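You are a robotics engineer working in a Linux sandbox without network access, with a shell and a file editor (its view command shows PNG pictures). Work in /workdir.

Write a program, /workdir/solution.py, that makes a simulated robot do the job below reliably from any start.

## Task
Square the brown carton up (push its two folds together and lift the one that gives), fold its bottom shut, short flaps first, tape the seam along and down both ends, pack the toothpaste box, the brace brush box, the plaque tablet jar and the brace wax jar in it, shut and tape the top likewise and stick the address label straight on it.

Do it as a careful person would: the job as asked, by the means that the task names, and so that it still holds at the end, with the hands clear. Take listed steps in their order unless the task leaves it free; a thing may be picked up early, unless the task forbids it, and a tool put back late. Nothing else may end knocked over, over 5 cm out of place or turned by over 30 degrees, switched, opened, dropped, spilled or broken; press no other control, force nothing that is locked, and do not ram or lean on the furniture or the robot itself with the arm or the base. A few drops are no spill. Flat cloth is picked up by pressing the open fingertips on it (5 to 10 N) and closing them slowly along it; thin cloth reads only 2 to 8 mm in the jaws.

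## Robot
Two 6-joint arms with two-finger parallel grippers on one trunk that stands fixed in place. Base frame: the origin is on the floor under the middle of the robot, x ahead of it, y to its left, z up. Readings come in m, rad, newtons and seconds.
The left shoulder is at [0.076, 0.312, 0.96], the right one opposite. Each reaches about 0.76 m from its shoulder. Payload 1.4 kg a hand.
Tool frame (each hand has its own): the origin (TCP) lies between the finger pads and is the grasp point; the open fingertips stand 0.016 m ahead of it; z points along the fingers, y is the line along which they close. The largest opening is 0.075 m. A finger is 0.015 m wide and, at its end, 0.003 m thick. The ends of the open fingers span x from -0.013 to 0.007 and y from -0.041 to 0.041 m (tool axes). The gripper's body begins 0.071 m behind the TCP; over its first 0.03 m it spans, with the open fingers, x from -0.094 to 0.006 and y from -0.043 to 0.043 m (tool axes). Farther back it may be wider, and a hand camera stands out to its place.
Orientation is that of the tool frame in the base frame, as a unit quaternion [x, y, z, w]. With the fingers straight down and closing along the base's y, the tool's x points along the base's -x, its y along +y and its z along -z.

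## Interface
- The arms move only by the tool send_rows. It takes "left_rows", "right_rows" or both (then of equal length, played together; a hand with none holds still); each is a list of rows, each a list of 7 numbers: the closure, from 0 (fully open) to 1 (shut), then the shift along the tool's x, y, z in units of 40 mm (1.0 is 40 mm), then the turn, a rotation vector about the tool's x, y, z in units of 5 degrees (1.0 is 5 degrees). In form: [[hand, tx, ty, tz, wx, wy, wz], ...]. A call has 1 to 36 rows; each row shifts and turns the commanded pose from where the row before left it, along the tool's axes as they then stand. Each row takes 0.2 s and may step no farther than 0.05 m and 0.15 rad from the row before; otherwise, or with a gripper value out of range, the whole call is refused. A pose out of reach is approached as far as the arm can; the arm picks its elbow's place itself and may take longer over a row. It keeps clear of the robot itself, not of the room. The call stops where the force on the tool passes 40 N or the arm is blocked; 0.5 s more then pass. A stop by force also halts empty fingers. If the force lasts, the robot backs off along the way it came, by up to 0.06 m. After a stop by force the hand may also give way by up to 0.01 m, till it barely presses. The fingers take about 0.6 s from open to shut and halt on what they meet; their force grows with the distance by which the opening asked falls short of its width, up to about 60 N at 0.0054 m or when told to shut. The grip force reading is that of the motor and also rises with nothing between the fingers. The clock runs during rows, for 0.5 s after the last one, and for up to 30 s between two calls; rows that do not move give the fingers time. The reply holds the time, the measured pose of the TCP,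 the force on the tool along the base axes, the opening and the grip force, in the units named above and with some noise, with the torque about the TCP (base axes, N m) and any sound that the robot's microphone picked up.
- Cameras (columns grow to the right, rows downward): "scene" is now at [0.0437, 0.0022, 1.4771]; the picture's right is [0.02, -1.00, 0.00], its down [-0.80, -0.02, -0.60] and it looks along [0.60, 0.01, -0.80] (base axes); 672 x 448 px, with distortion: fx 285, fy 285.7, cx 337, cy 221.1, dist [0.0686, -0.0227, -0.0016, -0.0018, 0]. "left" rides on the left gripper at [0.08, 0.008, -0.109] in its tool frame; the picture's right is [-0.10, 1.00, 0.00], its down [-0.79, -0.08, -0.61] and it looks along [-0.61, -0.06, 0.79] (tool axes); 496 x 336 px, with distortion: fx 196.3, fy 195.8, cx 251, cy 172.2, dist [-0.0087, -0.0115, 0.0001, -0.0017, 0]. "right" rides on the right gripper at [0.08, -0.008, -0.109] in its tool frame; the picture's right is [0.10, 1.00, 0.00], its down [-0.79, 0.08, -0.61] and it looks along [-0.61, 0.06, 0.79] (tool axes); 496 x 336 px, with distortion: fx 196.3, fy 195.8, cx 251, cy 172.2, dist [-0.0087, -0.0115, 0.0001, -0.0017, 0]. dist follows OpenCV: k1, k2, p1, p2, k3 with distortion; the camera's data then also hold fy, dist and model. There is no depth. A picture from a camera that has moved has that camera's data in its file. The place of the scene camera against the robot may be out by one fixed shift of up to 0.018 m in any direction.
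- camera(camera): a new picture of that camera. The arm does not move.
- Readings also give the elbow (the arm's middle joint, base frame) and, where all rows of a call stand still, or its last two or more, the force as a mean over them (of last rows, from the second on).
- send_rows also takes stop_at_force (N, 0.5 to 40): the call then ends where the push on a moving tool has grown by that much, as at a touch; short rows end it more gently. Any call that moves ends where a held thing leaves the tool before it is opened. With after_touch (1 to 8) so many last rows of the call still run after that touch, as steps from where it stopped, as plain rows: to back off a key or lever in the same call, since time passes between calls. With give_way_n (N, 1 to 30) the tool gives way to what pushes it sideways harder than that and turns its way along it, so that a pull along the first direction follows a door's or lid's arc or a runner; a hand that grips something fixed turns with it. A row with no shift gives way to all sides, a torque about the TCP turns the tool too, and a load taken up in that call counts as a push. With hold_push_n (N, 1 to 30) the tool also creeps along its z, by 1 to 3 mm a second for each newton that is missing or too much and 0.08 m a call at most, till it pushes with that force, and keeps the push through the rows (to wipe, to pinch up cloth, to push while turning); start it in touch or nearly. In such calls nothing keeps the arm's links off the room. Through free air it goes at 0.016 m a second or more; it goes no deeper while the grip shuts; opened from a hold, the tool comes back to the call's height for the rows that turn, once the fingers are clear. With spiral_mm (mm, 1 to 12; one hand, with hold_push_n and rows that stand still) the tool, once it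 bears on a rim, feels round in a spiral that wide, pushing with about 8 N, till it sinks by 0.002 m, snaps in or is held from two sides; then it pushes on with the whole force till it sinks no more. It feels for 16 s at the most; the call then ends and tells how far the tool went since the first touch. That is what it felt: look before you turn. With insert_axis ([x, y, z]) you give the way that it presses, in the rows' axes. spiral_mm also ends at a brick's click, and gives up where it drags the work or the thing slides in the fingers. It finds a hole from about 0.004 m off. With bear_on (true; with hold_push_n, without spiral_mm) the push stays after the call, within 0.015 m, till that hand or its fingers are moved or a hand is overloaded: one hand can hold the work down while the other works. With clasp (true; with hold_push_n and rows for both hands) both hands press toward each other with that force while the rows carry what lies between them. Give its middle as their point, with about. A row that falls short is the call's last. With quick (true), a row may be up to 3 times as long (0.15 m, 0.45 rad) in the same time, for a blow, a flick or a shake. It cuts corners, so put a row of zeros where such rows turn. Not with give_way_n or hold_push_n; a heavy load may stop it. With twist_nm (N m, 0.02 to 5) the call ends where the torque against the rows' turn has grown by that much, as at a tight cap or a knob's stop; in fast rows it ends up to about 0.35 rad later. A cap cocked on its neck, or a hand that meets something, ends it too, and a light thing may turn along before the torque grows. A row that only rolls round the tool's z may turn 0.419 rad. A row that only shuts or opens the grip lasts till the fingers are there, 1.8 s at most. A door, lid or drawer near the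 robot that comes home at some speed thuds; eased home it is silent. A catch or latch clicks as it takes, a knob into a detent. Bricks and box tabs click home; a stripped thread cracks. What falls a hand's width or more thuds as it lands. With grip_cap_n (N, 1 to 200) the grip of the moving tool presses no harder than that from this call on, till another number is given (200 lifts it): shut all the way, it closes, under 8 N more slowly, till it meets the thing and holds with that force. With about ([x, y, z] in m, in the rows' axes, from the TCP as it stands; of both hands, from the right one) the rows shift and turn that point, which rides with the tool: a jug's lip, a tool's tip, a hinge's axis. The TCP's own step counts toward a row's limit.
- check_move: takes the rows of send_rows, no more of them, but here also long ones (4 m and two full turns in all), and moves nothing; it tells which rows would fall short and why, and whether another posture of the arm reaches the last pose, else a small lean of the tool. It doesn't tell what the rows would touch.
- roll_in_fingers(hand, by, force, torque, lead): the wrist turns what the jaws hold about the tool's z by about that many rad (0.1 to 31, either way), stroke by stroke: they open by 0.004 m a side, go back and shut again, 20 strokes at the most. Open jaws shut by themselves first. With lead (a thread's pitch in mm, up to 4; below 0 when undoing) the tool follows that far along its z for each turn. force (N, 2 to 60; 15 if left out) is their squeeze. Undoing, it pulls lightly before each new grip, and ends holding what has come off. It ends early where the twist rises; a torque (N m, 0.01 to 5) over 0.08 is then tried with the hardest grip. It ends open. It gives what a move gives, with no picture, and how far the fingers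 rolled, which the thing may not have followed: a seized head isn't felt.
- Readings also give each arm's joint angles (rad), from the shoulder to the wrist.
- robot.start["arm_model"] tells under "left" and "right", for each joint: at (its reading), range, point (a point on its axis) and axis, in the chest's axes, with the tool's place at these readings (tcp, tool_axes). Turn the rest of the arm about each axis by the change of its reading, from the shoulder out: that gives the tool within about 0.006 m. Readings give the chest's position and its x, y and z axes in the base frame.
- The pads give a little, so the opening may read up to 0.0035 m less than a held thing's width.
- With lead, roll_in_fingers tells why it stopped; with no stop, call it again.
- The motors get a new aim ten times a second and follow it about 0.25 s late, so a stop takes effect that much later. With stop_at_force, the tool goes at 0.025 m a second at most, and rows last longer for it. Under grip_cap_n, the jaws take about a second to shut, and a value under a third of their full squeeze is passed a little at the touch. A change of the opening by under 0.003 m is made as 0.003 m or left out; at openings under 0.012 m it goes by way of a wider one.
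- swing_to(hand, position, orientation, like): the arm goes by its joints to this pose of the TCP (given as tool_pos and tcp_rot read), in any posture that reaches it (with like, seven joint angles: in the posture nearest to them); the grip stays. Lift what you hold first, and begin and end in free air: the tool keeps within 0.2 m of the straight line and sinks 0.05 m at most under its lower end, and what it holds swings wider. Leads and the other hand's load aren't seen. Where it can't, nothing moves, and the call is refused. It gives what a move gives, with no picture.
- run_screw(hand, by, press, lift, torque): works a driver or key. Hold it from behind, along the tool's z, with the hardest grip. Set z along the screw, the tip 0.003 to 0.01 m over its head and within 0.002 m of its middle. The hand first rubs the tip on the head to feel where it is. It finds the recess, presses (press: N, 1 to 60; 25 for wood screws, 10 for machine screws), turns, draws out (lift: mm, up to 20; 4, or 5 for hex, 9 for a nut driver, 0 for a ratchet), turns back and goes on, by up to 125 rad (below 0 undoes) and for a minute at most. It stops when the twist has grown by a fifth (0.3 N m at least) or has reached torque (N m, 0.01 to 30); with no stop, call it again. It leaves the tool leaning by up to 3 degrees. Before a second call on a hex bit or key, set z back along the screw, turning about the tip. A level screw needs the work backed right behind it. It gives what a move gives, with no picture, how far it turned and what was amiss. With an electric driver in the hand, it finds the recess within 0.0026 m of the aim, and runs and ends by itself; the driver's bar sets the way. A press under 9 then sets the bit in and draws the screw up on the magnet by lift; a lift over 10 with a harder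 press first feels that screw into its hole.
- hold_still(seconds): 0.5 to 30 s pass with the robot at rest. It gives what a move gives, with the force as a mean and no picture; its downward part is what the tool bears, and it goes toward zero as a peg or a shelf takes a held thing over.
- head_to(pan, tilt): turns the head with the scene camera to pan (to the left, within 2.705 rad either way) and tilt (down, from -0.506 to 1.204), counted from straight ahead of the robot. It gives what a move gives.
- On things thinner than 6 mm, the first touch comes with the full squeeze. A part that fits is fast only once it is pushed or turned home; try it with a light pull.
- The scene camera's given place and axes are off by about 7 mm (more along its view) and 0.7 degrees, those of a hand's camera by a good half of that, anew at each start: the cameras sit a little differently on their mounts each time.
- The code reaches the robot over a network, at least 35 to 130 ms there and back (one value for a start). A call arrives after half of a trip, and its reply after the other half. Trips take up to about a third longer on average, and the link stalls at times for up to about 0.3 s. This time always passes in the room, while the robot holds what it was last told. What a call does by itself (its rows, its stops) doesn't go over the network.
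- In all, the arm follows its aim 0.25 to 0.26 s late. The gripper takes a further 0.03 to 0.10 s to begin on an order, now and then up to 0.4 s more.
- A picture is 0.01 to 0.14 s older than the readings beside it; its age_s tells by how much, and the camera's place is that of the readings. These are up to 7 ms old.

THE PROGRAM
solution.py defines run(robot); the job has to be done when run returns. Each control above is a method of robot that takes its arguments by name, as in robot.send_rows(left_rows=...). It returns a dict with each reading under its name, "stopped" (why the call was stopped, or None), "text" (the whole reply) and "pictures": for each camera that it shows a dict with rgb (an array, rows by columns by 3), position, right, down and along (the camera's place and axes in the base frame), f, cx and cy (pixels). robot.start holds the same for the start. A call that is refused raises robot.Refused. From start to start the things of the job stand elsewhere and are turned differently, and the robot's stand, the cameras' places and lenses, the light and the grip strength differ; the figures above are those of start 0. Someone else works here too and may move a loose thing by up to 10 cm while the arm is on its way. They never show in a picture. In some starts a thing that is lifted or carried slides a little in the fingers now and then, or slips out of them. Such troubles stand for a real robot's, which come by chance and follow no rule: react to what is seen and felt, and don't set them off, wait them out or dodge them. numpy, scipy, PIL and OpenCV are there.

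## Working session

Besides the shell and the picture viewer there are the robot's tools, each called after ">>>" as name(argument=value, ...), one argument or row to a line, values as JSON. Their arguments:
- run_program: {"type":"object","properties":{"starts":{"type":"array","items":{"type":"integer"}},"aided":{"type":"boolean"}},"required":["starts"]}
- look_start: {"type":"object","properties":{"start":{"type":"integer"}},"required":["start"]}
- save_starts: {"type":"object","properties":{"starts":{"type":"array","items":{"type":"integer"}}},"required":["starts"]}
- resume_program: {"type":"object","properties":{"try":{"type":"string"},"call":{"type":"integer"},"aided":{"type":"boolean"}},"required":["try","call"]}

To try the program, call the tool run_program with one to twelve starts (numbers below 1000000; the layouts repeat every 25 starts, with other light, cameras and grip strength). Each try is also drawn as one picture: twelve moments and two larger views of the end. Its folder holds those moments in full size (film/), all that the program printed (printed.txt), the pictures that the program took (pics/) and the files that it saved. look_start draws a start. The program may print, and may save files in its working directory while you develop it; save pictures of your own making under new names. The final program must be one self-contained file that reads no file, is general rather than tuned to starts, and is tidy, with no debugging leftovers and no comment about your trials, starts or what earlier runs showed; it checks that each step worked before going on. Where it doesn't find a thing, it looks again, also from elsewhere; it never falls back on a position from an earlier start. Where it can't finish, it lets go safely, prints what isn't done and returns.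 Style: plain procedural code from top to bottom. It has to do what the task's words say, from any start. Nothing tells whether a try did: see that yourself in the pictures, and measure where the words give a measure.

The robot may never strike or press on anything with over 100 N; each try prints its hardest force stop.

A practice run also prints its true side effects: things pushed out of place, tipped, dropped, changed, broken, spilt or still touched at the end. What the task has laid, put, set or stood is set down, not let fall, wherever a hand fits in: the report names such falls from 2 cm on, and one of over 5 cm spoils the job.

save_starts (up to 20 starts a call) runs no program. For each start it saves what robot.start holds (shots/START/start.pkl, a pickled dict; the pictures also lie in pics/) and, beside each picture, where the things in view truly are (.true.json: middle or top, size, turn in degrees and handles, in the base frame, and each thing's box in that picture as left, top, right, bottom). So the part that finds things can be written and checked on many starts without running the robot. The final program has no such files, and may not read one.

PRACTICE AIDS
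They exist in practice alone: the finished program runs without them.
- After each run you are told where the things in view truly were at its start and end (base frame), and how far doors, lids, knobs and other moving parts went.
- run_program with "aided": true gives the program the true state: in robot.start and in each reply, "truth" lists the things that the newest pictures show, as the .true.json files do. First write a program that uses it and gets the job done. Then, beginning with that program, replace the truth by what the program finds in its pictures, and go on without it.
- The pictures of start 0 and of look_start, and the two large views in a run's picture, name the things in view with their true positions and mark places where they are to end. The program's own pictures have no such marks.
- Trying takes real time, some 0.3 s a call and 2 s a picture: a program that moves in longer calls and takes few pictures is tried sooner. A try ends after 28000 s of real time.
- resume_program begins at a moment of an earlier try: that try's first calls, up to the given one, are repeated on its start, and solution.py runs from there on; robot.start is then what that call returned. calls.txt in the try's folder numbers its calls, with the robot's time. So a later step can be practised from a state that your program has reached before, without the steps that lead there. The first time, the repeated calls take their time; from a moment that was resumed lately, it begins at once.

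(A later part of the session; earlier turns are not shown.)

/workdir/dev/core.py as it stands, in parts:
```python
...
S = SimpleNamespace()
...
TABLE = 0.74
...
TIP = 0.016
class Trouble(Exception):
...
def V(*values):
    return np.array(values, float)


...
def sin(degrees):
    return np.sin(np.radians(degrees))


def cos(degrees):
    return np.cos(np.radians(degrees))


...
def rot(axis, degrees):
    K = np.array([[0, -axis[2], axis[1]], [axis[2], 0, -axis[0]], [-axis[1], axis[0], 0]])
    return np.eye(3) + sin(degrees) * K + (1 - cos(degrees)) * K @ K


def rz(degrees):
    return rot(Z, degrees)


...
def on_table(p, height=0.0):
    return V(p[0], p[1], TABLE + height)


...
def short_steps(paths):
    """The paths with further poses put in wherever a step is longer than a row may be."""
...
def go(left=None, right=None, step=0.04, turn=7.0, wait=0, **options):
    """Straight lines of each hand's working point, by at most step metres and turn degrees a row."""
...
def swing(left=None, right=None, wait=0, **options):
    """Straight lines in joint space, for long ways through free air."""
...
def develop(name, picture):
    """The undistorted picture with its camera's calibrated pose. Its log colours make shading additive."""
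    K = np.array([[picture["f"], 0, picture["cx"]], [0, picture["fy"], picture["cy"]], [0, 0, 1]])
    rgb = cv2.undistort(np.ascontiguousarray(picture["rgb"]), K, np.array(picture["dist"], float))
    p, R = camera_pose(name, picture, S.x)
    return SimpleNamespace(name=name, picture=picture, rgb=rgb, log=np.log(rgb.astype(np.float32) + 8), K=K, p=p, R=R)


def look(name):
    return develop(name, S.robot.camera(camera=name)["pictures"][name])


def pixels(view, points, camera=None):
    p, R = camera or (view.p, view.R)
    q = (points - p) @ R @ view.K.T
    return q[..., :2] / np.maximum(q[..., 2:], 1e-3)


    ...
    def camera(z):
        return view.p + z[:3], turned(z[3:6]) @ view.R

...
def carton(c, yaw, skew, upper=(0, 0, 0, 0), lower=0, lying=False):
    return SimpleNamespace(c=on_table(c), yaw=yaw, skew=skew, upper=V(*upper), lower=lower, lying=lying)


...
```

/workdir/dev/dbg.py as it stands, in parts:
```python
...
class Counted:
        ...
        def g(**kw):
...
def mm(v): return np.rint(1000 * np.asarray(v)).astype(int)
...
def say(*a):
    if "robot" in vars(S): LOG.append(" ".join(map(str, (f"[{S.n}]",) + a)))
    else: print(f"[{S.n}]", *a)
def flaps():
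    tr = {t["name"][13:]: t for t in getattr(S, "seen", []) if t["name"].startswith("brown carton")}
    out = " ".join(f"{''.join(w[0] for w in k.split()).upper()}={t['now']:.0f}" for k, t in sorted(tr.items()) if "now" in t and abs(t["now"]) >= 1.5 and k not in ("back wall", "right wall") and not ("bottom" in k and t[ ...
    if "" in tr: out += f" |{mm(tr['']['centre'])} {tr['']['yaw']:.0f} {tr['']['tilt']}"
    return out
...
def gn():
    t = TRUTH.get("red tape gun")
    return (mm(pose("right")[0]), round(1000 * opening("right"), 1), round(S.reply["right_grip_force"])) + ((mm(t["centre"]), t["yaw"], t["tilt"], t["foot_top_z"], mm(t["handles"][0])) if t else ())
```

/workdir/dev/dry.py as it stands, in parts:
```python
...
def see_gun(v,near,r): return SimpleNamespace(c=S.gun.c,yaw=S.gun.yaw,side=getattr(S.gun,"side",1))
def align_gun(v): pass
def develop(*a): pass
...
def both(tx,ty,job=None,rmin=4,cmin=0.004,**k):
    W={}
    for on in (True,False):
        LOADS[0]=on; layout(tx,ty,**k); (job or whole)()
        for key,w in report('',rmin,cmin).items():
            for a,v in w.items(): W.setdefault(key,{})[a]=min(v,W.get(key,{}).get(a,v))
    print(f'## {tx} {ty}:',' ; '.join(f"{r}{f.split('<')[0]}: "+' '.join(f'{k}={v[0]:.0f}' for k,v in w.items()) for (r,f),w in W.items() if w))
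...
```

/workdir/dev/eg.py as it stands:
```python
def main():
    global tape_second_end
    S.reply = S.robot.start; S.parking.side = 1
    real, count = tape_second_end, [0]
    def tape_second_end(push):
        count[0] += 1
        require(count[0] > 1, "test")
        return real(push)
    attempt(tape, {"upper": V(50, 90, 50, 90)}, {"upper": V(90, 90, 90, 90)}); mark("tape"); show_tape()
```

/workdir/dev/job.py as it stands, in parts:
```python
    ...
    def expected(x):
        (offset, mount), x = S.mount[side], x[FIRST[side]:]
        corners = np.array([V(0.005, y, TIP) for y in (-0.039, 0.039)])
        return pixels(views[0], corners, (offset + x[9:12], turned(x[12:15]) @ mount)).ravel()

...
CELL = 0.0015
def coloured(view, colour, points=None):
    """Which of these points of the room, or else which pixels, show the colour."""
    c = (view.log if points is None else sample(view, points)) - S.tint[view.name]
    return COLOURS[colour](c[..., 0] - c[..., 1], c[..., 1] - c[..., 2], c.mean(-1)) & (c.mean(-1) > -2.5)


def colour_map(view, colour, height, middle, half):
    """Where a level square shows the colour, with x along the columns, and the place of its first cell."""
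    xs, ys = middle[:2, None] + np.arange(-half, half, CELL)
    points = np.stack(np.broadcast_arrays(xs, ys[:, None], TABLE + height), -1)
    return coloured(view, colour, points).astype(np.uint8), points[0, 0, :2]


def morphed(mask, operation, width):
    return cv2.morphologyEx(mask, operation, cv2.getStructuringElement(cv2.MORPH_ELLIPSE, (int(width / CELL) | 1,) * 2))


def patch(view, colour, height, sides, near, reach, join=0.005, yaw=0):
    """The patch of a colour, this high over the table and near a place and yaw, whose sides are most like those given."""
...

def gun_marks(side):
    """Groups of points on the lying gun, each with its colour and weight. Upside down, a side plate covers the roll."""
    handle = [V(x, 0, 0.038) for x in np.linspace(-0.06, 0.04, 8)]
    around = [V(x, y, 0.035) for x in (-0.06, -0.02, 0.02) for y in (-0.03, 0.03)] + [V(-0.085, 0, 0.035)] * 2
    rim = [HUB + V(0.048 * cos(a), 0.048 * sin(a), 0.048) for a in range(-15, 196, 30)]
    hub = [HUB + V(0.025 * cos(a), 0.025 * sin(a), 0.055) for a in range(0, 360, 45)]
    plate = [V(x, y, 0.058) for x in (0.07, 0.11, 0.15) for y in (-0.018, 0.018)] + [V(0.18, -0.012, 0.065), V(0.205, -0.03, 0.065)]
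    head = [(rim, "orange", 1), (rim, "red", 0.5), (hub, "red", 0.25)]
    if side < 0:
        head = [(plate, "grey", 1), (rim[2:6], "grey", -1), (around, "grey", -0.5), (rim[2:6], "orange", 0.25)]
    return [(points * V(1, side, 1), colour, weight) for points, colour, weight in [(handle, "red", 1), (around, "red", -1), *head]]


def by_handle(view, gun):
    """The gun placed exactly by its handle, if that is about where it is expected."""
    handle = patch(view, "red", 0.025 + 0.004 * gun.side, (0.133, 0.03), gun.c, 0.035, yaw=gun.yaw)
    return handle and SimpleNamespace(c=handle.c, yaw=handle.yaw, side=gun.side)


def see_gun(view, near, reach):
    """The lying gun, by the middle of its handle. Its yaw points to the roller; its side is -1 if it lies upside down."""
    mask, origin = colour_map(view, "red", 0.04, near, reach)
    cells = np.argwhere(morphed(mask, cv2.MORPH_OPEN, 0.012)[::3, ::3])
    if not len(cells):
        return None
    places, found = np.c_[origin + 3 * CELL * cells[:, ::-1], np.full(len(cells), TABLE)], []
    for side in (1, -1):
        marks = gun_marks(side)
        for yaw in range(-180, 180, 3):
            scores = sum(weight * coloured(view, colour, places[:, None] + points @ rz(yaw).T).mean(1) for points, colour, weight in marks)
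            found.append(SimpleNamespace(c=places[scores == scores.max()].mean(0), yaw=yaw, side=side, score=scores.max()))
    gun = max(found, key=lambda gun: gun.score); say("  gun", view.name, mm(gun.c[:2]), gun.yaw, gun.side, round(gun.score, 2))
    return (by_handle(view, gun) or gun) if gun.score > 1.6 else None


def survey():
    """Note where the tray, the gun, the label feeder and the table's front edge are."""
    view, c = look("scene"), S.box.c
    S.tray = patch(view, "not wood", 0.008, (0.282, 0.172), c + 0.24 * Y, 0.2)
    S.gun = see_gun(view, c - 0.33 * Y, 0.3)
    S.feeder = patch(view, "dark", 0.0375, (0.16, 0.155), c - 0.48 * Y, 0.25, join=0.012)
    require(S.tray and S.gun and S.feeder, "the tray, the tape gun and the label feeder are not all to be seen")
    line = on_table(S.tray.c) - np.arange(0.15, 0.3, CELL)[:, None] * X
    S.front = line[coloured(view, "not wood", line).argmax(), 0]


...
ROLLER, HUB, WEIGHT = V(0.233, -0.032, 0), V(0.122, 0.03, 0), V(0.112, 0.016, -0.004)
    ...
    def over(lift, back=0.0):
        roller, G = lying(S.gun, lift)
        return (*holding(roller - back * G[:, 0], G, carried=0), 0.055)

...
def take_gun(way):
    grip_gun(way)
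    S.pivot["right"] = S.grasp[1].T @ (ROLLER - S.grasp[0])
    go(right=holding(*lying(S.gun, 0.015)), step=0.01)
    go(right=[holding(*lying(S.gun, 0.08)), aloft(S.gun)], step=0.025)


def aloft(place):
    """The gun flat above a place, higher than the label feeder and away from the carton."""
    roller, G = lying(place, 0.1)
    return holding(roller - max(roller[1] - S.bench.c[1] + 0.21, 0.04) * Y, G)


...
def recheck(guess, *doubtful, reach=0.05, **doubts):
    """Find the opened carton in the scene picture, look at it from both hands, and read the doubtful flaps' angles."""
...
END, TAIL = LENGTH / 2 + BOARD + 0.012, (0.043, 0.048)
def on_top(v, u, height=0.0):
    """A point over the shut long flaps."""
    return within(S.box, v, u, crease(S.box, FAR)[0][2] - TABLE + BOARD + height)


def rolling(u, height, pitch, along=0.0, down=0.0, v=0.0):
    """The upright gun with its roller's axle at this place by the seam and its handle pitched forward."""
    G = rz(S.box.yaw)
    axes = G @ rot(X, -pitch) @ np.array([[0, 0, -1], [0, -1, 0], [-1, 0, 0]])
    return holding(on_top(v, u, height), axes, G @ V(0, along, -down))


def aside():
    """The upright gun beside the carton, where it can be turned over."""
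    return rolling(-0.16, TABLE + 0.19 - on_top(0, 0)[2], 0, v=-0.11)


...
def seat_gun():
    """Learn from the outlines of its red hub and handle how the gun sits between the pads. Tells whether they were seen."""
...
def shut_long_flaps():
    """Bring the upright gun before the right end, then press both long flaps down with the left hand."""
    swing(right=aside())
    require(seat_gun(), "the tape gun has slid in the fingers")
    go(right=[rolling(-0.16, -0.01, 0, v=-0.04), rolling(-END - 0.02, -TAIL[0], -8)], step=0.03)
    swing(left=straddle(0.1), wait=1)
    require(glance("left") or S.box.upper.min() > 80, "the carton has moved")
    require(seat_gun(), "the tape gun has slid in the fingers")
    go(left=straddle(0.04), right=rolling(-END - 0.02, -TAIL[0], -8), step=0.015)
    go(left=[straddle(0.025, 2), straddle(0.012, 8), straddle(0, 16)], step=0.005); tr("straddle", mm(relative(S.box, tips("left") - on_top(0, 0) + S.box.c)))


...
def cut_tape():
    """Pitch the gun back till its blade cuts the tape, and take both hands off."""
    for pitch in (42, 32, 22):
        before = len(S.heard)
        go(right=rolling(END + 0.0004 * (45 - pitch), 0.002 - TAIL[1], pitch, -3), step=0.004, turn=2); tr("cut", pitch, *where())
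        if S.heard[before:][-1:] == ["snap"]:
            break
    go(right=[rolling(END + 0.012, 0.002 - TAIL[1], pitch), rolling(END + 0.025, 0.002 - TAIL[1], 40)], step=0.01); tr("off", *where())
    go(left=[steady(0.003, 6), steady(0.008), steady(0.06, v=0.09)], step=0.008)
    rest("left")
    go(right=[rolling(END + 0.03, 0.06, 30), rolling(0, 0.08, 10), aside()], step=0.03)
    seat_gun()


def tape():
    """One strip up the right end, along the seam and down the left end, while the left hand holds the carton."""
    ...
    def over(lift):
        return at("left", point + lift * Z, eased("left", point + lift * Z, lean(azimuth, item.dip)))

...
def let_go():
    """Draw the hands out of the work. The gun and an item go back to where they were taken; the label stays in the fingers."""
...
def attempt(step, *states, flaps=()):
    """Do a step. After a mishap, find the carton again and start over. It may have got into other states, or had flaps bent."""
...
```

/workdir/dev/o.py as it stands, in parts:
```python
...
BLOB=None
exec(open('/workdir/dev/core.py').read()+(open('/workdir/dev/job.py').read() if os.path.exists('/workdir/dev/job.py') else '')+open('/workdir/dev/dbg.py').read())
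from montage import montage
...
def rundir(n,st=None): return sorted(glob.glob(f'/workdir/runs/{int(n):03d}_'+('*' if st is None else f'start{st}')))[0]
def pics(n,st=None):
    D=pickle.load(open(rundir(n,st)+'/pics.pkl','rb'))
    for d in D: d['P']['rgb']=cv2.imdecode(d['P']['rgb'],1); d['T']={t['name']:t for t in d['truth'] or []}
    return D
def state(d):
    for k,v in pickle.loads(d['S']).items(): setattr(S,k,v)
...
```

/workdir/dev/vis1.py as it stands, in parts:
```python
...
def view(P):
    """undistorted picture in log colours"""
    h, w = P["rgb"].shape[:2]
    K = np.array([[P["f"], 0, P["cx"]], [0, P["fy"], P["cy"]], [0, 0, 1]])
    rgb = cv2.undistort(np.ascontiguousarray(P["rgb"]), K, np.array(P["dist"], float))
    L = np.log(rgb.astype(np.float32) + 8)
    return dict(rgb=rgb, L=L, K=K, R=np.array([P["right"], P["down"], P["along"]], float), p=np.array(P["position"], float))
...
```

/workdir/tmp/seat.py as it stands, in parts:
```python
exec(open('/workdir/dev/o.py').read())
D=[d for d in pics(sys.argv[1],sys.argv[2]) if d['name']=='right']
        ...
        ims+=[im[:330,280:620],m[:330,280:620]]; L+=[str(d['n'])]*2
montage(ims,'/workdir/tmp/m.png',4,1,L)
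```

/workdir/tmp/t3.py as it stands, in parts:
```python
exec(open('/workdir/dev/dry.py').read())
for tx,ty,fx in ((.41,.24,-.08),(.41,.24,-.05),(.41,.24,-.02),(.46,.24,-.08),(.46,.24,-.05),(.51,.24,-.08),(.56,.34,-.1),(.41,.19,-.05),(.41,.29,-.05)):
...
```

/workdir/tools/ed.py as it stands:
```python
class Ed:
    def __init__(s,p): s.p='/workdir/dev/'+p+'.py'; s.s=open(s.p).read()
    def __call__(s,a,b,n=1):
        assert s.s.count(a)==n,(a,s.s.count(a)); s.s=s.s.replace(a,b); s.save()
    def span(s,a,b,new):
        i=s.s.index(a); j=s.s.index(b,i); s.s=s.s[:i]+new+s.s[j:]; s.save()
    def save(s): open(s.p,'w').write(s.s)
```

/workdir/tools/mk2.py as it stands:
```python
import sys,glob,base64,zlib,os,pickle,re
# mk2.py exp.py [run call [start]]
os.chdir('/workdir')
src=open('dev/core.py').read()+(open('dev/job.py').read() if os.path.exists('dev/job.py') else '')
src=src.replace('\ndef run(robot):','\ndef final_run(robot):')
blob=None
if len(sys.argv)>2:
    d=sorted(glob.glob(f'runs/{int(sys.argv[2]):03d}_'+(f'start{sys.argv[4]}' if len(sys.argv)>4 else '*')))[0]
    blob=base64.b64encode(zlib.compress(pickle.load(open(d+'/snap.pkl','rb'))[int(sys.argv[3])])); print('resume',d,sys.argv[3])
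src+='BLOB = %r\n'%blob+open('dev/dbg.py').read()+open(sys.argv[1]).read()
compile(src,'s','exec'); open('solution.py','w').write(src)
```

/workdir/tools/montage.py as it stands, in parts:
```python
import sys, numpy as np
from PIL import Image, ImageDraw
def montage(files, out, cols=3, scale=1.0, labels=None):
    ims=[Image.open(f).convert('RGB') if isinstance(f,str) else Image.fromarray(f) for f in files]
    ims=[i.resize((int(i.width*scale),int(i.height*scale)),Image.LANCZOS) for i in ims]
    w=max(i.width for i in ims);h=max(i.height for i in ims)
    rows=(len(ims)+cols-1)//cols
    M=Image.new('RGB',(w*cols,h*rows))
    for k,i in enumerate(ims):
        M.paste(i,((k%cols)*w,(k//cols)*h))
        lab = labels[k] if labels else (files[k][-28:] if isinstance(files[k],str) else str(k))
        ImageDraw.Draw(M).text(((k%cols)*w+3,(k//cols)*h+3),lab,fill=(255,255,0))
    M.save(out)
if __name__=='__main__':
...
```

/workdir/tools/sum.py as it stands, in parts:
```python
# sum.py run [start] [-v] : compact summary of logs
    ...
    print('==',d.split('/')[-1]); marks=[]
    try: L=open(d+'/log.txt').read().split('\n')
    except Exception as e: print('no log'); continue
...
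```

```bash
cd /workdir && sed -n 70,120p dev/dry.py; python3 - <<'E'
import sys; sys.path.insert(0,'tools')
from ed import Ed
e=Ed('job')
e('''def aside():
    """The upright gun beside the carton, where it can be turned over."""
    return rolling(-0.16, TABLE + 0.19 - on_top(0, 0)[2], 0, v=-0.11)
''','''def aside():
    """The upright gun beside the carton: higher than its top, and low over the table, where it is turned over."""
    return [rolling(-0.16, height, 0, v=-0.11) for height in (0.04, TABLE + 0.06 - on_top(0, 0)[2])]
''')
e('''    swing(right=aside())
''','''    swing(right=aside()[1])
''')
e("[rolling(-0.16, -0.01, 0, v=-0.04), rolling(-END - 0.02, -TAIL[0], -8)]","[rolling(-0.16, -TAIL[0], 0, v=-0.04), rolling(-END - 0.02, -TAIL[0], -8)]")
e("[rolling(END + 0.03, 0.06, 30), rolling(0, 0.08, 10), aside()]","[rolling(END + 0.03, 0.05, 30), rolling(0, 0.05, 10), *aside()]")
s=open('dev/dry.py').read().replace("def align_gun(v): pass","def seat_gun(): return True"); open('dev/dry.py','w').write(s)
E
```

```text
        if e.grasp:
            note('gun-larm',apart(B['left'],g),cmin); note('gun-feeder',slab(g,S.feeder.c,(0.06,0.06),0.076),cmin); note('gun-card',apart(g,card),cmin); note('gun-pole',apart(g,POLE),cmin)
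            if 'tape_' not in e.f or 'gun' in e.f or g[-5,2]>TABLE+0.1 and size((g[-5,:3]-e.box.c)[:2])>0.17: note('gun-box',from_box(g,e.box,(0.106 if e.box.lower else 0.176)+0.04*('first' in e.f)) if not e.box.lying else 1,cmin)
    return W
def both(tx,ty,job=None,rmin=4,cmin=0.004,**k):
    W={}
    for on in (True,False):
        LOADS[0]=on; layout(tx,ty,**k); (job or whole)()
        for key,w in report('',rmin,cmin).items():
            for a,v in w.items(): W.setdefault(key,{})[a]=min(v,W.get(key,{}).get(a,v))
    print(f'## {tx} {ty}:',' ; '.join(f"{r}{f.split('<')[0]}: "+' '.join(f'{k}={v[0]:.0f}' for k,v in w.items()) for (r,f),w in W.items() if w))
def see_label(v,h,near,r,yaw=0): return SimpleNamespace(c=on_table(near) if near.any() else np.zeros(3),yaw=yaw,score=1)
def rips(): S.r=getattr(S,'r',0)+5; return S.r
def felt(side,flap,near): return min(near+14,57.9) if near<57 else 70,LEVER
def recheck(*g,**k): find_carton(*g); return S.box
def whole():
    square_up(); stand_up(); shut_and_tape(); tumble(); S.round=1; stand_up()
    for item in ITEMS: pack(item)
    shut_and_tape(); put_gun_back(); stick_label(); check_label()
TRUTH={}
WANT={}; _reachable=reachable
def reachable(side,p,R):
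    q,Q=_reachable(side,p,R)
    if q is not p: WANT[q.tobytes()]=(p,R)
    return q,Q
def by_handle(v,g): return g
def gunjob():
    S.box=S.guess=carton(S.bench.c,S.bench.yaw,90,upper=(50,90,50,90)); S.gun.side=1
    take_gun("plain"); lay_gun(S.parking); S.gun.side=1; S.grasp=None; rest()
    take_gun("reversed"); shut_long_flaps(); S.box.upper=np.full(4,90.0); rest("left"); go(right=aside()); lay_gun(S.parking); S.grasp=None; rest()
    take_gun("plain"); lay_gun(S.home)
```

```bash
cd /workdir && cat > tmp/a.py <<'E'
exec(open('/workdir/dev/dry.py').read())
def job():
    for lower in (0,90):
        S.box=S.guess=carton(S.bench.c,S.bench.yaw,90,upper=(50,90,50,90),lower=lower); S.gun=S.parking; S.round=int(lower>0); S.grasp=None
        tape()
def park_gun(): pass
for tx,ty in ((.41,.19),(.41,.34),(.46,.24),(.51,.29),(.56,.19),(.56,.34)): both(tx,ty,job)
E
python3 tmp/a.py
```

```text
Traceback (most recent call last):
  File "/workdir/tmp/a.py", line 7, in <module>
    for tx,ty in ((.41,.19),(.41,.34),(.46,.24),(.51,.29),(.56,.19),(.56,.34)): both(tx,ty,job)
                                                                                ~~~~^^^^^^^^^^^
  File "<string>", line 77, in both
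  File "/workdir/tmp/a.py", line 5, in job
    tape()
    ~~~~^^
  File "<string>", line 1497, in tape
AttributeError: 'types.SimpleNamespace' object has no attribute 'view'
```

```bash
cd /workdir && sed -i 's/^def job():/S.view=None\ndef job():/' tmp/a.py && python3 tmp/a.py
```

```text
## 0.41 0.19: 0tape: gun-box=-6 ; 0cut_tape: gun-box=-3 ; 1tape: gun-box=-5 ; 1cut_tape: gun-box=-3
## 0.41 0.34: 0tape: gun-box=-6 ; 0cut_tape: gun-box=-3 ; 1tape: gun-box=-5 ; 1cut_tape: gun-box=-3
## 0.46 0.24: 0tape: gun-box=-6 ; 0cut_tape: gun-box=-3 ; 1tape: gun-box=-5 ; 1cut_tape: gun-box=-3
## 0.51 0.29: 0tape: gun-box=-6 ; 0tape_second_end: gun-larm=3 ; 0cut_tape: gun-box=-3 ; 1tape: gun-box=-5 ; 1cut_tape: gun-box=-3
## 0.56 0.19: 0tape: gun-box=-6 ; 0cut_tape: gun-box=-3 ; 1tape: gun-box=-5 ; 1cut_tape: gun-box=-3
## 0.56 0.34: 0tape: gun-box=-6 ; 0tape_second_end: gun-larm=3 ; 0cut_tape: gun-box=-3 ; 1tape: gun-box=-5 ; 1cut_tape: gun-box=-3
```

```bash
cd /workdir && cat > dev/drop.py <<'E'
def dropping(move, share):
    """run a move, but open the jaws part way"""
    global play
    real = play
    def play(paths, **o):
        path = short_steps(paths)["right"]; k = int(share * (len(path) - 1))
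        real({"right": path[:k] + [(p, R, 0.04) for p, R, _ in (path[k:] + path[-1:] * 3)[:3]]})
    try: move()
    finally: play = real
    S.held["right"] = None; S.pivot["right"] = TIP * Z
    S.robot.hold_still(seconds=2); S.robot.camera(camera="scene")
def drop_test(kind, share):
    take_gun("reversed")
    out = lambda: swing(right=aside()[1])
    if kind == "out": dropping(out, share)
    else:
        out()
        near = lambda: go(right=[rolling(-0.16, -TAIL[0], 0, v=-0.04), rolling(-END - 0.02, -TAIL[0], -8)], step=0.03)
        if kind == "near": dropping(near, share)
        elif kind == "back": dropping(lambda: swing(right=aloft(S.parking)), share)
        else:
            go(right=[aside()[0], rolling(0, 0.08, 10)], step=0.03)
            dropping(lambda: go(right=aside(), step=0.03), share)
    let_go(); look("scene"); say("DROPPED", kind, share, *gn()[3:], flaps())
    attempt(park_gun); look("scene"); say("PARKED", *gn()[3:], flaps())
    with suppress(Trouble): recheck(S.box)
def drops(*cases):
    S.reply = S.robot.start; S.parking.side = 1
    park_gun()
    for case in cases: drop_test(*case)
E
(cat dev/drop.py; echo 'def main(): drops(("out",.5),("back",.4),("out",.8),("near",.6),("over",.6),("out",.3),("back",.1),("near",1))') > dev/eg.py; python3 tools/mk2.py dev/eg.py 110 204 21
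```

```text
resume runs/110_start21 204
```

>>> resume_program(
  try="110_start21",
  call=204,
  aided=true,
)

```text
start 21: the program ran to its end; ended at 735 s after 211 calls; force stops 0; side effects: none; picture: runs/116_start21/film.png
truly, at the start (base frame, m): brown carton middle [0.479, -0.009, 0.742], turned -76.0 degrees; toothpaste box middle [0.607, 0.251, 0.759], turned -89.0 degrees; brown carton inside top [0.436, -0.02, 0.813], turned -76.0 degrees; brace brush box middle [0.524, 0.25, 0.755], turned -89.0 degrees; plaque tablet jar middle [0.428, 0.288, 0.764], turned -89.0 degrees; brace wax jar middle [0.43, 0.21, 0.76], turned -89.0 degrees; address label middle [0.476, -0.485, 0.815], turned -92.0 degrees; folded teal t-shirt middle [0.494, 0.482, 0.792], turned -90.0 degrees; folded teal t-shirt middle [0.495, 0.483, 0.771], turned -89.0 degrees; brown carton back bottom flap middle [0.43, -0.166, 0.751], turned to 0.0 degrees (shut 90.0, open 0.0); folded teal t-shirt middle [0.499, 0.476, 0.75], turned -91.0 degrees; brown carton front bottom flap middle [0.395, -0.031, 0.742], turned to 0.0 degrees (shut 90.0, open 0.0); brown carton left bottom flap middle [0.392, -0.001, 0.748], turned to 0.0 degrees (shut 90.0, open 0.0); brown carton back wall middle [0.513, -0.145, 0.751], turned to 178.0 degrees (shut 90.0, open 0.0); brown carton left wall middle [0.471, 0.02, 0.748], turned to 2.0 degrees (shut 90.0, open 0.0); brown carton back top flap middle [0.597, -0.124, 0.751], turned to 0.0 degrees (shut 90.0, open 0.0)
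truly, at the end (base frame, m): brown carton middle [0.43, -0.057, 0.861], turned -34.0 degrees; toothpaste box middle [0.607, 0.251, 0.759], turned -89.0 degrees; brown carton inside top [0.471, 0.002, 0.906], turned -34.0 degrees; brace brush box middle [0.524, 0.25, 0.755], turned -89.0 degrees; plaque tablet jar middle [0.428, 0.288, 0.764], turned -89.0 degrees; brace wax jar middle [0.43, 0.21, 0.76], turned -89.0 degrees; address label middle [0.476, -0.485, 0.815], turned -92.0 degrees; red tape gun middle [0.59, -0.283, 0.789], turned -167.0 degrees; brown carton front bottom flap middle [0.446, -0.034, 0.934], turned to 53.2 degrees (shut 90.0, open 0.0); brown carton right bottom flap middle [0.529, -0.036, 0.907], turned to 91.4 degrees (shut 90.0, open 0.0); brown carton right wall middle [0.558, -0.058, 0.861], turned to 87.2 degrees (shut 90.0, open 0.0); brown carton back bottom flap middle [0.502, 0.035, 0.936], turned to 48.8 degrees (shut 90.0, open 0.0); brown carton right top flap middle [0.557, -0.058, 0.779], turned to -0.0 degrees (shut 90.0, open 0.0); brown carton front top flap middle [0.43, -0.058, 0.775], turned to -1.0 degrees (shut 90.0, open 0.0); brown carton left bottom flap middle [0.418, 0.036, 0.907], turned to 91.3 degrees (shut 90.0, open 0.0); folded teal t-shirt middle [0.494, 0.482, 0.792], turned -90.0 degrees
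truly, parts that move: brown carton back bottom flap turns from 90 (shut) to 0 (open) degrees: 0 at the start, 0 to 48.8 on the way, 48.8 at the end; brown carton front bottom flap turns from 90 (shut) to 0 (open) degrees: 0 at the start, 0 to 53.2 on the way, 53.2 at the end; brown carton left bottom flap turns from 90 (shut) to 0 (open) degrees: 0 at the start, 0 to 91.3 on the way, 91.3 at the end; brown carton back wall turns from 90 (shut) to 0 (open) degrees: 178 at the start, 92.8 to 178 on the way, 92.8 at the end; brown carton left wall turns from 90 (shut) to 0 (open) degrees: 2 at the start, 2 to 87.2 on the way, 87.2 at the end; brown carton back top flap turns from 90 (shut) to 0 (open) degrees: 0 at the start, 0 to 1 on the way, 1 at the end; brown carton front top flap turns from 90 (shut) to 0 (open) degrees: -1 at the start, -1 to -1 on the way, -1 at the end; brown carton right wall turns from 90 (shut) to 0 (open) degrees: 87.2 at the start, 87.2 to 87.2 on the way, 87.2 at the end
[415] FAILED Trouble('the tape gun is not to be seen') ['main:1999', 'drops:1998', 'drop_test:1993', 'attempt:1829', 'park_gun:969', 'find_gun:830', 'require:30']
```

```bash
cd /workdir && python3 tools/sum.py 116 -v | cut -c1-150; cat > tmp/dropped.py <<'E'
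exec(open('/workdir/dev/o.py').read())
ims=[];L=[]
for r in sys.argv[1:]:
    D=pics(r); ns=[int(l[1:l.index(']')]) for l in open(rundir(r)+'/log.txt') if 'DROPPED' in l]
    for n in ns:
        d=[d for d in D if d['n']==n][0]; ims.append(d['P']['rgb'][60:300,300:620]); L.append(f'{r}/{n}')
montage(ims,'/workdir/tmp/m.png',3,1.5,L)
E
python3 tmp/dropped.py 116
```

```text
== 116_start21
[205]   gun scene [ 332 -414] 48 1 2.25
[205]   ways True ['plain', 'reversed', 'from the far side']
[218] DROPPED out 0.5 [ 519 -270  827] 125.0 90 [0.671, 0.983] [ 548 -310  908] LW=87 |[430 -57 861] -34 90
[219]   gun scene [ 618 -344] 117 1 1.69
[219]   ways False []
[219]   draw [ 552 -251  797] [-137  -27    0] 35 [ 0.09 -0.15 -0.98] 7.0
[225] on roll [-9  6 -7] [1 0 0] [1 1 7] BBF=49 FBF=53 LBF=91 RBF=91 |[430 -57 861] -34 90
[227] drawn [-193  -33  -20] [0 0 0] [1 0 0] FBF=53 LBF=91 LW=87 RBF=91 |[430 -57 861] -34 90
[231]   gun scene [ 636 -344] 141 1 1.62
[231]   ways False []
[231]   draw [ 538 -286  797] [-138    5    0] 35 [ 0.09 -0.15 -0.98] 7.0
[236] on roll [10  7 -1] [ 1  0 -1] [-1  0  7] BBF=49 FBF=53 RBF=91 |[430 -57 861] -34 90
[238] drawn [-193    3  -19] [0 0 0] [ 0 -1  0] FBF=53 LBF=91 LW=87 RBF=91 |[430 -57 861] -34 90
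[242]   gun scene [ 636 -348] 141 1 1.62
[242]   ways False []
[242]   draw [ 538 -290  797] [-138    9    0] 35 [ 0.09 -0.15 -0.98] 7.0
[247] on roll [ 7 10 -6] [-1  0  0] [1 2 8] BBF=49 FBF=53 RBF=91 |[430 -57 861] -34 90
[249] drawn [-192    8  -20] [ 0 -1  0] [ 3  0 -1] FBF=53 LBF=91 LW=87 RBF=91 |[430 -57 861] -34 90
[253]   gun scene [ 640 -351] 141 1 1.62
[253]   ways False []
[253]   draw [ 543 -293  797] [-140   11    0] 35 [ 0.09 -0.15 -0.98] 7.0
[258] on roll [16  5  0] [-1  0  0] [0 1 7] BBF=49 FBF=53 RBF=91 |[430 -57 861] -34 90
[260] drawn [-192   10  -20] [0 0 1] [0 0 2] FBF=53 LBF=91 LW=87 RBF=91 |[430 -57 861] -34 90
[264]   gun scene [ 638 -353] 141 1 1.62
[264]   ways False []
[264]   draw [ 541 -295  797] [-139   13    0] 35 [ 0.09 -0.15 -0.98] 7.0
[269] on roll [14  7  1] [0 0 0] [2 0 9] BBF=49 FBF=53 RBF=91 |[430 -57 861] -34 90
[271] drawn [-193   14  -20] [-1  0  0] [0 0 0] FBF=53 LBF=91 LW=87 RBF=91 |[430 -57 861] -34 90
[275]   gun scene [ 638 -353] 141 1 1.62
[275]   ways False []
[275]   draw [ 541 -295  797] [-139   13    0] 35 [ 0.09 -0.15 -0.98] 7.0
[280] on roll [ 7  6 -2] [0 0 0] [-4  1  8] BBF=49 FBF=53 LBF=91 RBF=91 |[430 -57 861] -34 90
[282] drawn [-191   13  -19] [0 0 0] [ 1  0 -1] FBF=53 LBF=91 LW=87 RBF=91 |[430 -57 861] -34 90
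[286]   gun scene [ 643 -354] 141 1 1.62
[286]   ways False []
[286]   draw [ 546 -296  797] [-139   14    0] 35 [ 0.09 -0.15 -0.98] 7.0
[291] on roll [11  6 -2] [0 1 1] [-3  1  6] BBF=49 FBF=53 RBF=91 |[430 -57 861] -34 90
[293] drawn [-191   14  -22] [0 0 1] [1 0 0] FBF=53 LBF=91 LW=87 RBF=91 |[430 -57 861] -34 90
[297]   gun scene [ 643 -354] 141 1 1.62
[297]   ways False []
[297]   draw [ 546 -296  797] [-139   14    0] 35 [ 0.09 -0.15 -0.98] 7.0
[302] on roll [18  5  0] [0 0 0] [1 0 8] BBF=49 FBF=53 RBF=91 |[430 -57 861] -34 90
[304] drawn [-192   14  -22] [0 0 0] [0 0 0] FBF=53 LBF=91 LW=87 RBF=91 |[430 -57 861] -34 90
[308]   gun scene [ 645 -358] 141 1 1.62
[308]   ways False []
[308]   draw [ 547 -299  797] [-139   17    0] 35 [ 0.09 -0.15 -0.98] 7.0
[313] on roll [14  8  1] [0 0 0] [2 1 8] BBF=49 FBF=53 RBF=91 |[430 -57 861] -34 90
[315] drawn [-192   15  -22] [0 0 0] [ 0  0 -1] FBF=53 LBF=91 LW=87 RBF=91 |[430 -57 861] -34 90
[319]   gun scene [ 647 -358] 138 1 1.62
[319]   ways False []
[319]   draw [ 553 -294  797] [-139   12    0] 35 [ 0.09 -0.15 -0.98] 7.0
[324] on roll [11  6 -2] [0 1 0] [0 2 8] BBF=49 FBF=53 RBF=91 |[430 -57 861] -34 90
[326] drawn [-194   10  -23] [0 1 0] [ 1  0 -1] FBF=53 LBF=91 LW=87 RBF=91 |[430 -57 861] -34 90
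[329] MISHAP the tape gun cannot be fetched park_gun:981
[330] then [0 0 0] [0 0 0] LW=87 |[430 -57 861] -34 90
[337] MARK again [464   1] yaw 55.5 skew 92.0 [49 90 53 91] err [-9  0  0] LW=87 |[430 -57 861] -34 90
[338]   gun scene [ 651 -360] 141 1 1.62
[338]   ways False []
[338]   draw [ 554 -302  797] [-139   18    0] 35 [ 0.09 -0.15 -0.98] 7.0
[343] on roll [16  6  0] [0 0 0] [0 0 8] BBF=49 FBF=53 RBF=91 |[430 -57 861] -34 90
[345] drawn [-192   18  -21] [0 1 0] [ 0 -1  1] FBF=53 LBF=91 RBF=91 |[430 -57 861] -34 90
[349]   gun scene [ 654 -362] 138 1 1.62
[349]   ways False []
[349]   draw [ 560 -299  797] [-139   15    0] 35 [ 0.09 -0.15 -0.98] 7.0
[354] on roll [ 8  7 -2] [0 1 1] [0 1 8] BBF=49 FBF=53 RBF=91 |[430 -57 861] -34 90
[356] drawn [-194   15  -21] [0 0 1] [-2  0  0] FBF=53 LBF=91 RBF=91 |[430 -57 861] -34 90
[360]   gun scene [ 656 -364] 141 1 1.62
[360]   ways False []
[360]   draw [ 559 -306  797] [-138   22    0] 35 [ 0.09 -0.15 -0.98] 7.0
[365] on roll [19  8  0] [1 0 0] [ 4 -1  9] BBF=49 FBF=53 RBF=91 |[430 -57 861] -34 90
[367] drawn [-191   22  -23] [0 0 0] [-2  0  0] FBF=53 LBF=91 RBF=91 |[430 -57 861] -34 90
[371]   gun scene [ 694 -358] 147 1 1.62
[371]   ways False []
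[371]   draw [ 591 -310  797] [-138   21    0] 33 [ 0.18 -0.18 -0.97] 7.0
[376] on roll [-2  5  0] [1 0 0] [-2  0  9] FBF=53 RBF=91 |[430 -57 861] -34 90
[378] drawn [-175   17   -9] [0 0 0] [ 2 -1  9] FBF=53 LBF=91 RBF=91 |[430 -57 861] -34 90
[382]   gun scene [ 550 -362] 138 1 1.62
[382]   ways False ['from the far side']
[384]   gun right [ 679 -264] -180 1 1.5
[386]   gun scene [ 681 -263] -177 1 1.5
[388]   gun right [ 679 -247] 51 -1 1.5
[388] MISHAP the tape gun is not to be seen park_gun:977 take_gun:854 grip_gun:843 find_gun:830
[389] then [0 0 0] [-1  0 -1] BBF=49 FBF=53 LBF=91 RBF=91 |[430 -57 861] -34 90
[398] MARK again [464   0] yaw 55.4 skew 92.0 [49 90 53 91] err [-9  0  0] LW=87 |[430 -57 861] -34 90
[399]   gun scene [ 681 -263] -177 1 1.5
[401]   gun right [ 683 -247] 51 -1 1.5
[401] MISHAP the tape gun is not to be seen park_gun:969 find_gun:830
[402] then [0 0 1] [0 0 0] BBF=49 FBF=53 LBF=91 RBF=91 |[430 -57 861] -34 90
[411] MARK again [464   0] yaw 55.5 skew 92.0 [49 90 54 91] err [-9  0  0] LW=87 |[430 -57 861] -34 90
[412]   gun scene [ 681 -263] -177 1 1.5
[414]   gun right [ 683 -247] 45 -1 1.38
[414] MISHAP the tape gun is not to be seen park_gun:969 find_gun:830
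[415] then [1 0 0] [ 0  0 -1] BBF=49 FBF=53 LBF=91 RBF=91 |[430 -57 861] -34 90
[415] FAILED Trouble('the tape gun is not to be seen') ['main:1999', 'drops:1998', 'drop_test:1993', 'attempt:1829', 'park_gun:969', 'find_gun:830', '
```

View /workdir/tmp/m.png

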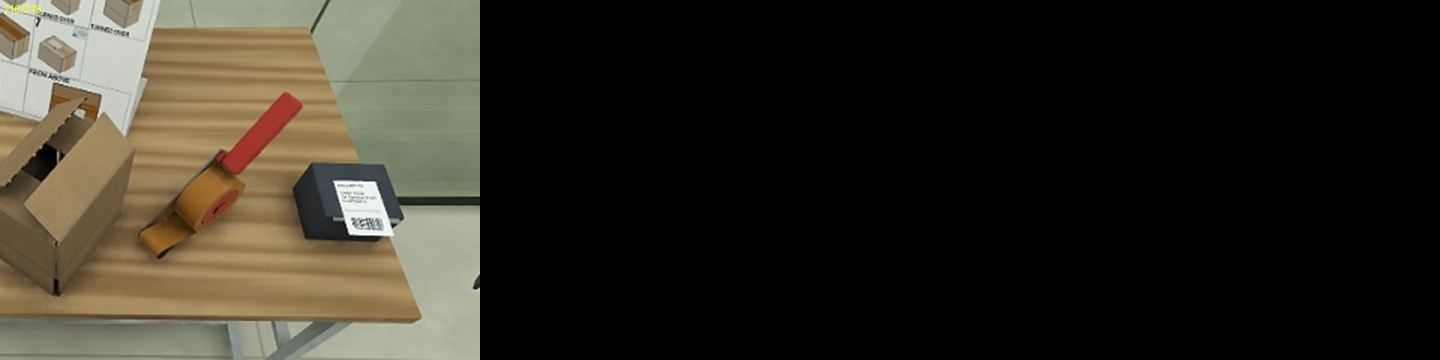

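```bash
cd /workdir && cat > tmp/a.py <<'E'
exec(open('/workdir/dev/o.py').read())
D=pics(116); ims=[];L=[]
for d in D:
    if d['n'] in (231,371,382,384,386,388):
        t=d['T'].get('red tape gun'); print(d['n'],d['name'],t and (t['centre'],t['yaw'],t['tilt'],t['foot_top_z'],t['handles'],t['size']))
        ims.append(d['P']['rgb'][60:300,300:620] if d['name']=='scene' else cv2.resize(d['P']['rgb'],(354,240))); L.append(str(d['n']))
montage(ims,'/workdir/tmp/m.png',3,1.4,L)
E
python3 tmp/a.py
```

```text
231 scene ([0.545, -0.3, 0.827], 175.0, 90, [0.671, 0.983], [[0.594, -0.305, 0.908]], [0.307, 0.125, 0.058])
371 scene ([0.594, -0.319, 0.817], 179.0, 90, [0.694, 0.94], [[0.67, -0.32, 0.873]], [0.307, 0.125, 0.058])
382 scene ([0.468, -0.314, 0.827], 180.0, 90, [0.671, 0.983], [[0.518, -0.314, 0.908]], [0.307, 0.125, 0.058])
384 right ([0.588, -0.283, 0.79], -167.0, 90, [0.679, 0.901], [[0.68, -0.263, 0.774]], [0.307, 0.125, 0.058])
386 scene ([0.59, -0.283, 0.789], -167.0, 90, [0.676, 0.903], [[0.681, -0.263, 0.772]], [0.307, 0.125, 0.058])
388 right ([0.59, -0.283, 0.789], -167.0, 90, [0.676, 0.903], [[0.681, -0.263, 0.772]], [0.307, 0.125, 0.058])
```

View /workdir/tmp/m.png

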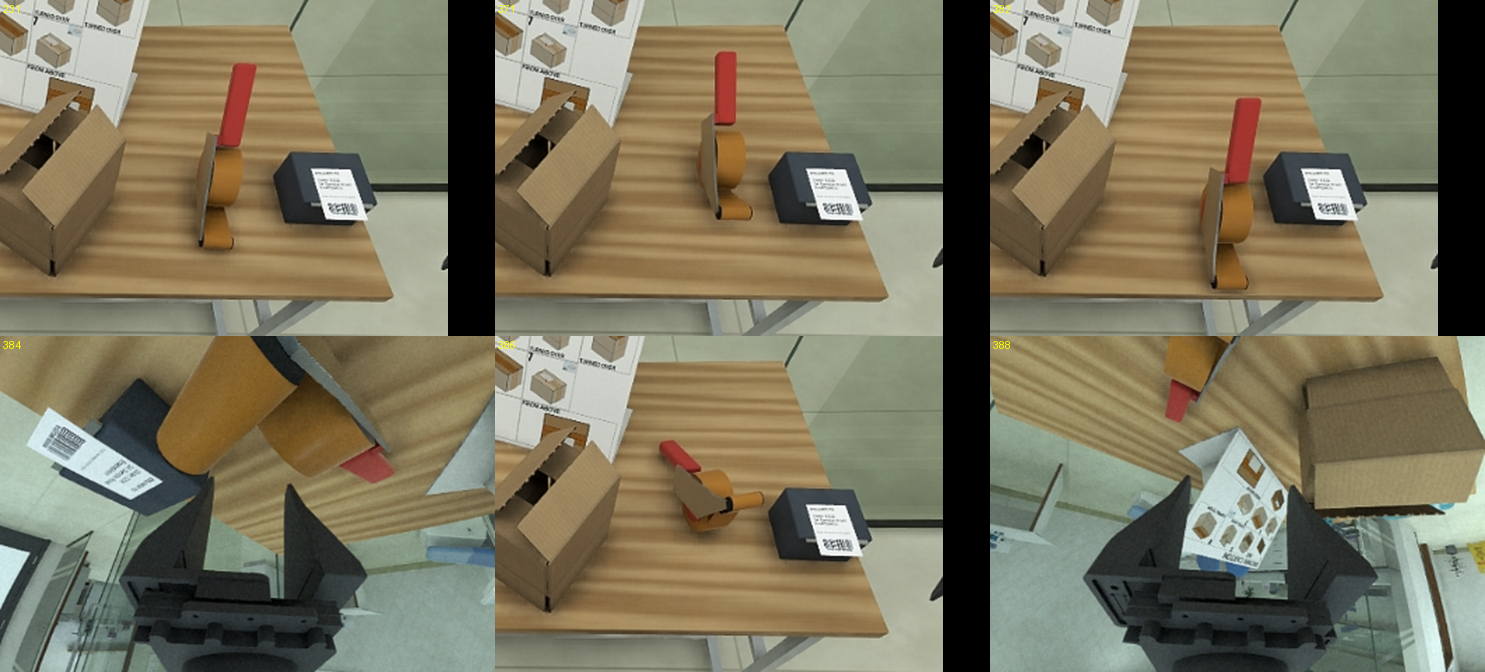

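```bash
cd /workdir && python3 - <<'E'
import sys; sys.path.insert(0,'tools')
from ed import Ed
e=Ed('job')
def between(a,b,new):
    s=open('dev/job.py').read(); i=s.index(a); j=s.index(b,i); e(s[i:j],new)
between('def gun_marks(side):','def by_handle','''def wheel(pitch):
    """From the table under the middle of its handle to the middle of its roll, for a gun on its edge; and the handle's height."""
    ahead, _, up = rot(Y, pitch) @ V(HUB[0], 0, -0.024)
    return V(ahead, 0, 0.057), 0.057 - up


def gun_marks(side, pitch):
    """Groups of points on the gun, each with its colour and weight. Upside down, a side plate covers the roll."""
    handle = [V(x, 0, 0.038) for x in np.linspace(-0.06, 0.04, 8)]
    around = [V(x, y, 0.035) for x in (-0.06, -0.02, 0.02) for y in (-0.03, 0.03)] + [V(-0.085, 0, 0.035)] * 2
    rim = [HUB + V(0.048 * cos(a), 0.048 * sin(a), 0.048) for a in range(-15, 196, 30)]
    hub = [HUB + V(0.025 * cos(a), 0.025 * sin(a), 0.055) for a in range(0, 360, 45)]
    plate = [V(x, y, 0.058) for x in (0.07, 0.11, 0.15) for y in (-0.018, 0.018)] + [V(0.18, -0.012, 0.065), V(0.205, -0.03, 0.065)]
    head = [(rim, "orange", 1), (rim, "red", 0.5), (hub, "red", 0.25)]
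    if side < 0:
        head = [(plate, "grey", 1), (rim[2:6], "grey", -1), (around, "grey", -0.5), (rim[2:6], "orange", 0.25)]
    if side == 0:
        middle, height = wheel(pitch)
        handle, around = ((points - 0.036 * Z) @ rot(Y, pitch).T + height * Z for points in (handle, around))
        tread = [middle + V(0.057 * sin(a), y, 0.057 * cos(a)) for a in range(-60, 61, 20) for y in (-0.014, 0.014)]
        head = [(tread, "orange", 1), (tread, "red", -1)]
    return [(points * V(1, side or 1, 1), colour, weight) for points, colour, weight in [(handle, "red", 1), (around, "red", -1), *head]]


''')
between('def by_handle','def survey','''def by_handle(view, gun):
    """The lying gun placed exactly by its handle, if that is about where it is expected."""
    handle = gun.side and patch(view, "red", 0.025 + 0.004 * gun.side, (0.133, 0.03), gun.c, 0.035, yaw=gun.yaw)
    return handle and SimpleNamespace(c=handle.c, yaw=handle.yaw, side=gun.side)


def see_gun(view, near, reach):
    """The gun, by the middle of its handle. Its yaw points to the roller; its side is -1 upside down and 0 on its edge."""
    found = [SimpleNamespace(score=0)]
    for side, pitch in ((1, 0), (-1, 0), (0, -21), (0, 48)):
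        marks = gun_marks(side, pitch)
        mask, origin = colour_map(view, "red", marks[0][0][:, 2].mean(), near, reach)
        cells = np.argwhere(morphed(mask, cv2.MORPH_OPEN, 0.012)[::3, ::3])
        places = np.c_[origin + 3 * CELL * cells[:, ::-1], np.full(len(cells), TABLE)]
        for yaw in range(-180, 180, 3) if len(places) else ():
            scores = sum(weight * coloured(view, colour, places[:, None] + points @ rz(yaw).T).mean(1) for points, colour, weight in marks)
            found.append(SimpleNamespace(c=places[scores == scores.max()].mean(0), yaw=yaw, side=side, pitch=pitch, score=scores.max()))
    gun = max(found, key=lambda gun: gun.score); say("  gun", view.name, gun.score and (mm(gun.c[:2]), gun.yaw, gun.side, gun.pitch), [round(max([g.score for g in found[1:] if (g.side, g.pitch) == k] + [0]), 2) for k in ((1, 0), (-1, 0), (0, -21), (0, 48))])
    return (by_handle(view, gun) or gun) if gun.score > 1.6 else None


''')
E
cat > tmp/a.py <<'E'
exec(open('/workdir/dev/o.py').read())
out=[]
def say(*a): out.append(a)
def test(run,st,sel):
    for d in pics(run,st):
        t=d['T'].get('red tape gun')
        if not t or not sel(d): continue
        state(d)
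        if S.held['right'] or d['name']=='left' or not S.tint.get(d['name'],np.zeros(0)).size: continue
        v=develop(d['name'],d['P']); t0=time.time(); g=see_gun(v,V(.55,-.2),.45) if d['name']=='scene' else see_gun(v,V(*t['centre']),.2)
        h=V(*t['handles'][0]); print(run,d['n'],d['name'],'true',mm(h-TABLE*Z),t['yaw'],t['tilt'],'|',*(out[-1][2] or ()),[float(x) for x in out[-1][3]],round(time.time()-t0,1))
test(116,21,lambda d:d['n'] in(205,207,218,231,242,349,371,382,384,386,388,401))
for r in (99,102,103): test(r,None,lambda d:d['n']%7==0)
E
python3 tmp/a.py
```

```text
116 205 scene true [ 340 -422   29] 53.0 0 | [ 332 -414] 48 1 0 [2.25, 1.5, 1.36, 1.36] 0.6
116 207 right true [ 340 -422   29] 53.0 0 | [ 332 -418] 48 1 0 [2.12, 1.5, 1.14, 0.88] 0.4
116 218 scene true [ 548 -310  168] 125.0 90 | [ 514 -294] 120 0 48 [1.69, 1.38, 1.8, 2.0] 0.7
116 231 scene true [ 594 -305  168] 175.0 90 | [ 555 -304] 168 0 48 [1.62, 1.38, 1.55, 1.93] 0.6
116 242 scene true [ 595 -306  168] 176.0 90 | [ 555 -304] 171 0 48 [1.62, 1.38, 1.62, 1.93] 0.6
116 349 scene true [ 608 -317  168] 176.0 90 | [ 572 -317] 171 0 48 [1.62, 1.31, 1.5, 1.93] 0.6
116 371 scene true [ 670 -320  133] 179.0 90 | [ 600 -304] -177 0 48 [1.62, 1.38, 1.21, 1.86] 0.6
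116 382 scene true [ 518 -314  168] 180.0 90 | [ 492 -308] -180 0 48 [1.62, 1.56, 1.68, 1.86] 0.6
116 384 right true [ 680 -263   34] -167.0 90 | [ 678 -267] -180 1 0 [1.5, 1.12, 1.36, 0.0] 0.2
116 386 scene true [ 681 -263   32] -167.0 90 | [ 649 -272] -171 0 -21 [1.5, 1.5, 1.61, 1.39] 0.3
116 388 right true [ 681 -263   32] -167.0 90 | [ 678 -249] 51 -1 0 [1.19, 1.5, 1.39, 1.21] 0.2
116 401 right true [ 681 -263   32] -167.0 90 | [ 678 -249] 51 -1 0 [1.19, 1.5, 1.45, 1.21] 0.2
99 266 scene true [ 636 -268   29] 175.0 0 | [ 631 -258] 177 1 0 [2.25, 1.5, 1.27, 1.3] 0.5
102 252 scene true [ 354 -458   29] 55.0 0 | [ 359 -448] 51 1 0 [2.25, 1.5, 1.32, 1.3] 0.6
103 252 scene true [ 362 -457   29] 56.0 0 | [ 363 -445] 51 1 0 [2.25, 1.5, 1.36, 1.3] 0.6
103 322 scene true [ 358 -469   21] 60.0 175 | [ 366 -456] 60 -1 0 [1.38, 2.12, 1.29, 1.29] 0.4
103 329 scene true [ 354 -467   21] 59.0 175 | [ 360 -455] 60 -1 0 [1.38, 2.12, 1.21, 1.29] 0.4
```

```bash
cd /workdir && cat > tmp/a.py <<'E'
exec(open('/workdir/dev/o.py').read())
ims=[]
for d in pics(116):
    if d['n'] not in (218,231,386,388): continue
    state(d); v=develop(d['name'],d['P']); t=d['T']['red tape gun']; h=V(*t['handles'][0]); pitch=48 if h[2]>.85 else -21
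    c=on_table(h)-V(.008,0,0); z=4
    im=cv2.resize(v.rgb,None,fx=z,fy=z,interpolation=cv2.INTER_CUBIC)
    m=np.stack([coloured(v,'red'),coloured(v,'orange'),coloured(v,'grey')],-1).astype(np.uint8)*200; m=cv2.resize(m,None,fx=z,fy=z,interpolation=0)
    for pts,col,w in gun_marks(0,pitch)[:3]:
        for u in pixels(v,c+pts@rz(t['yaw']).T):
            for I in (im,m): cv2.circle(I,tuple(np.rint(((u+0.5)*z-0.5)*16).astype(int)),32,(255,255,255) if w>0 else (0,255,255),-1,cv2.LINE_AA,4)
    u=np.clip((pixels(v,V(*t['centre']))*z).astype(int),220,9999)
    ims+=[I[u[1]-220:u[1]+220,u[0]-170:u[0]+170] for I in (im,m)]
montage(ims,'/workdir/tmp/m.png',4,1)
E
python3 tmp/a.py
```

```text
(no output)
```

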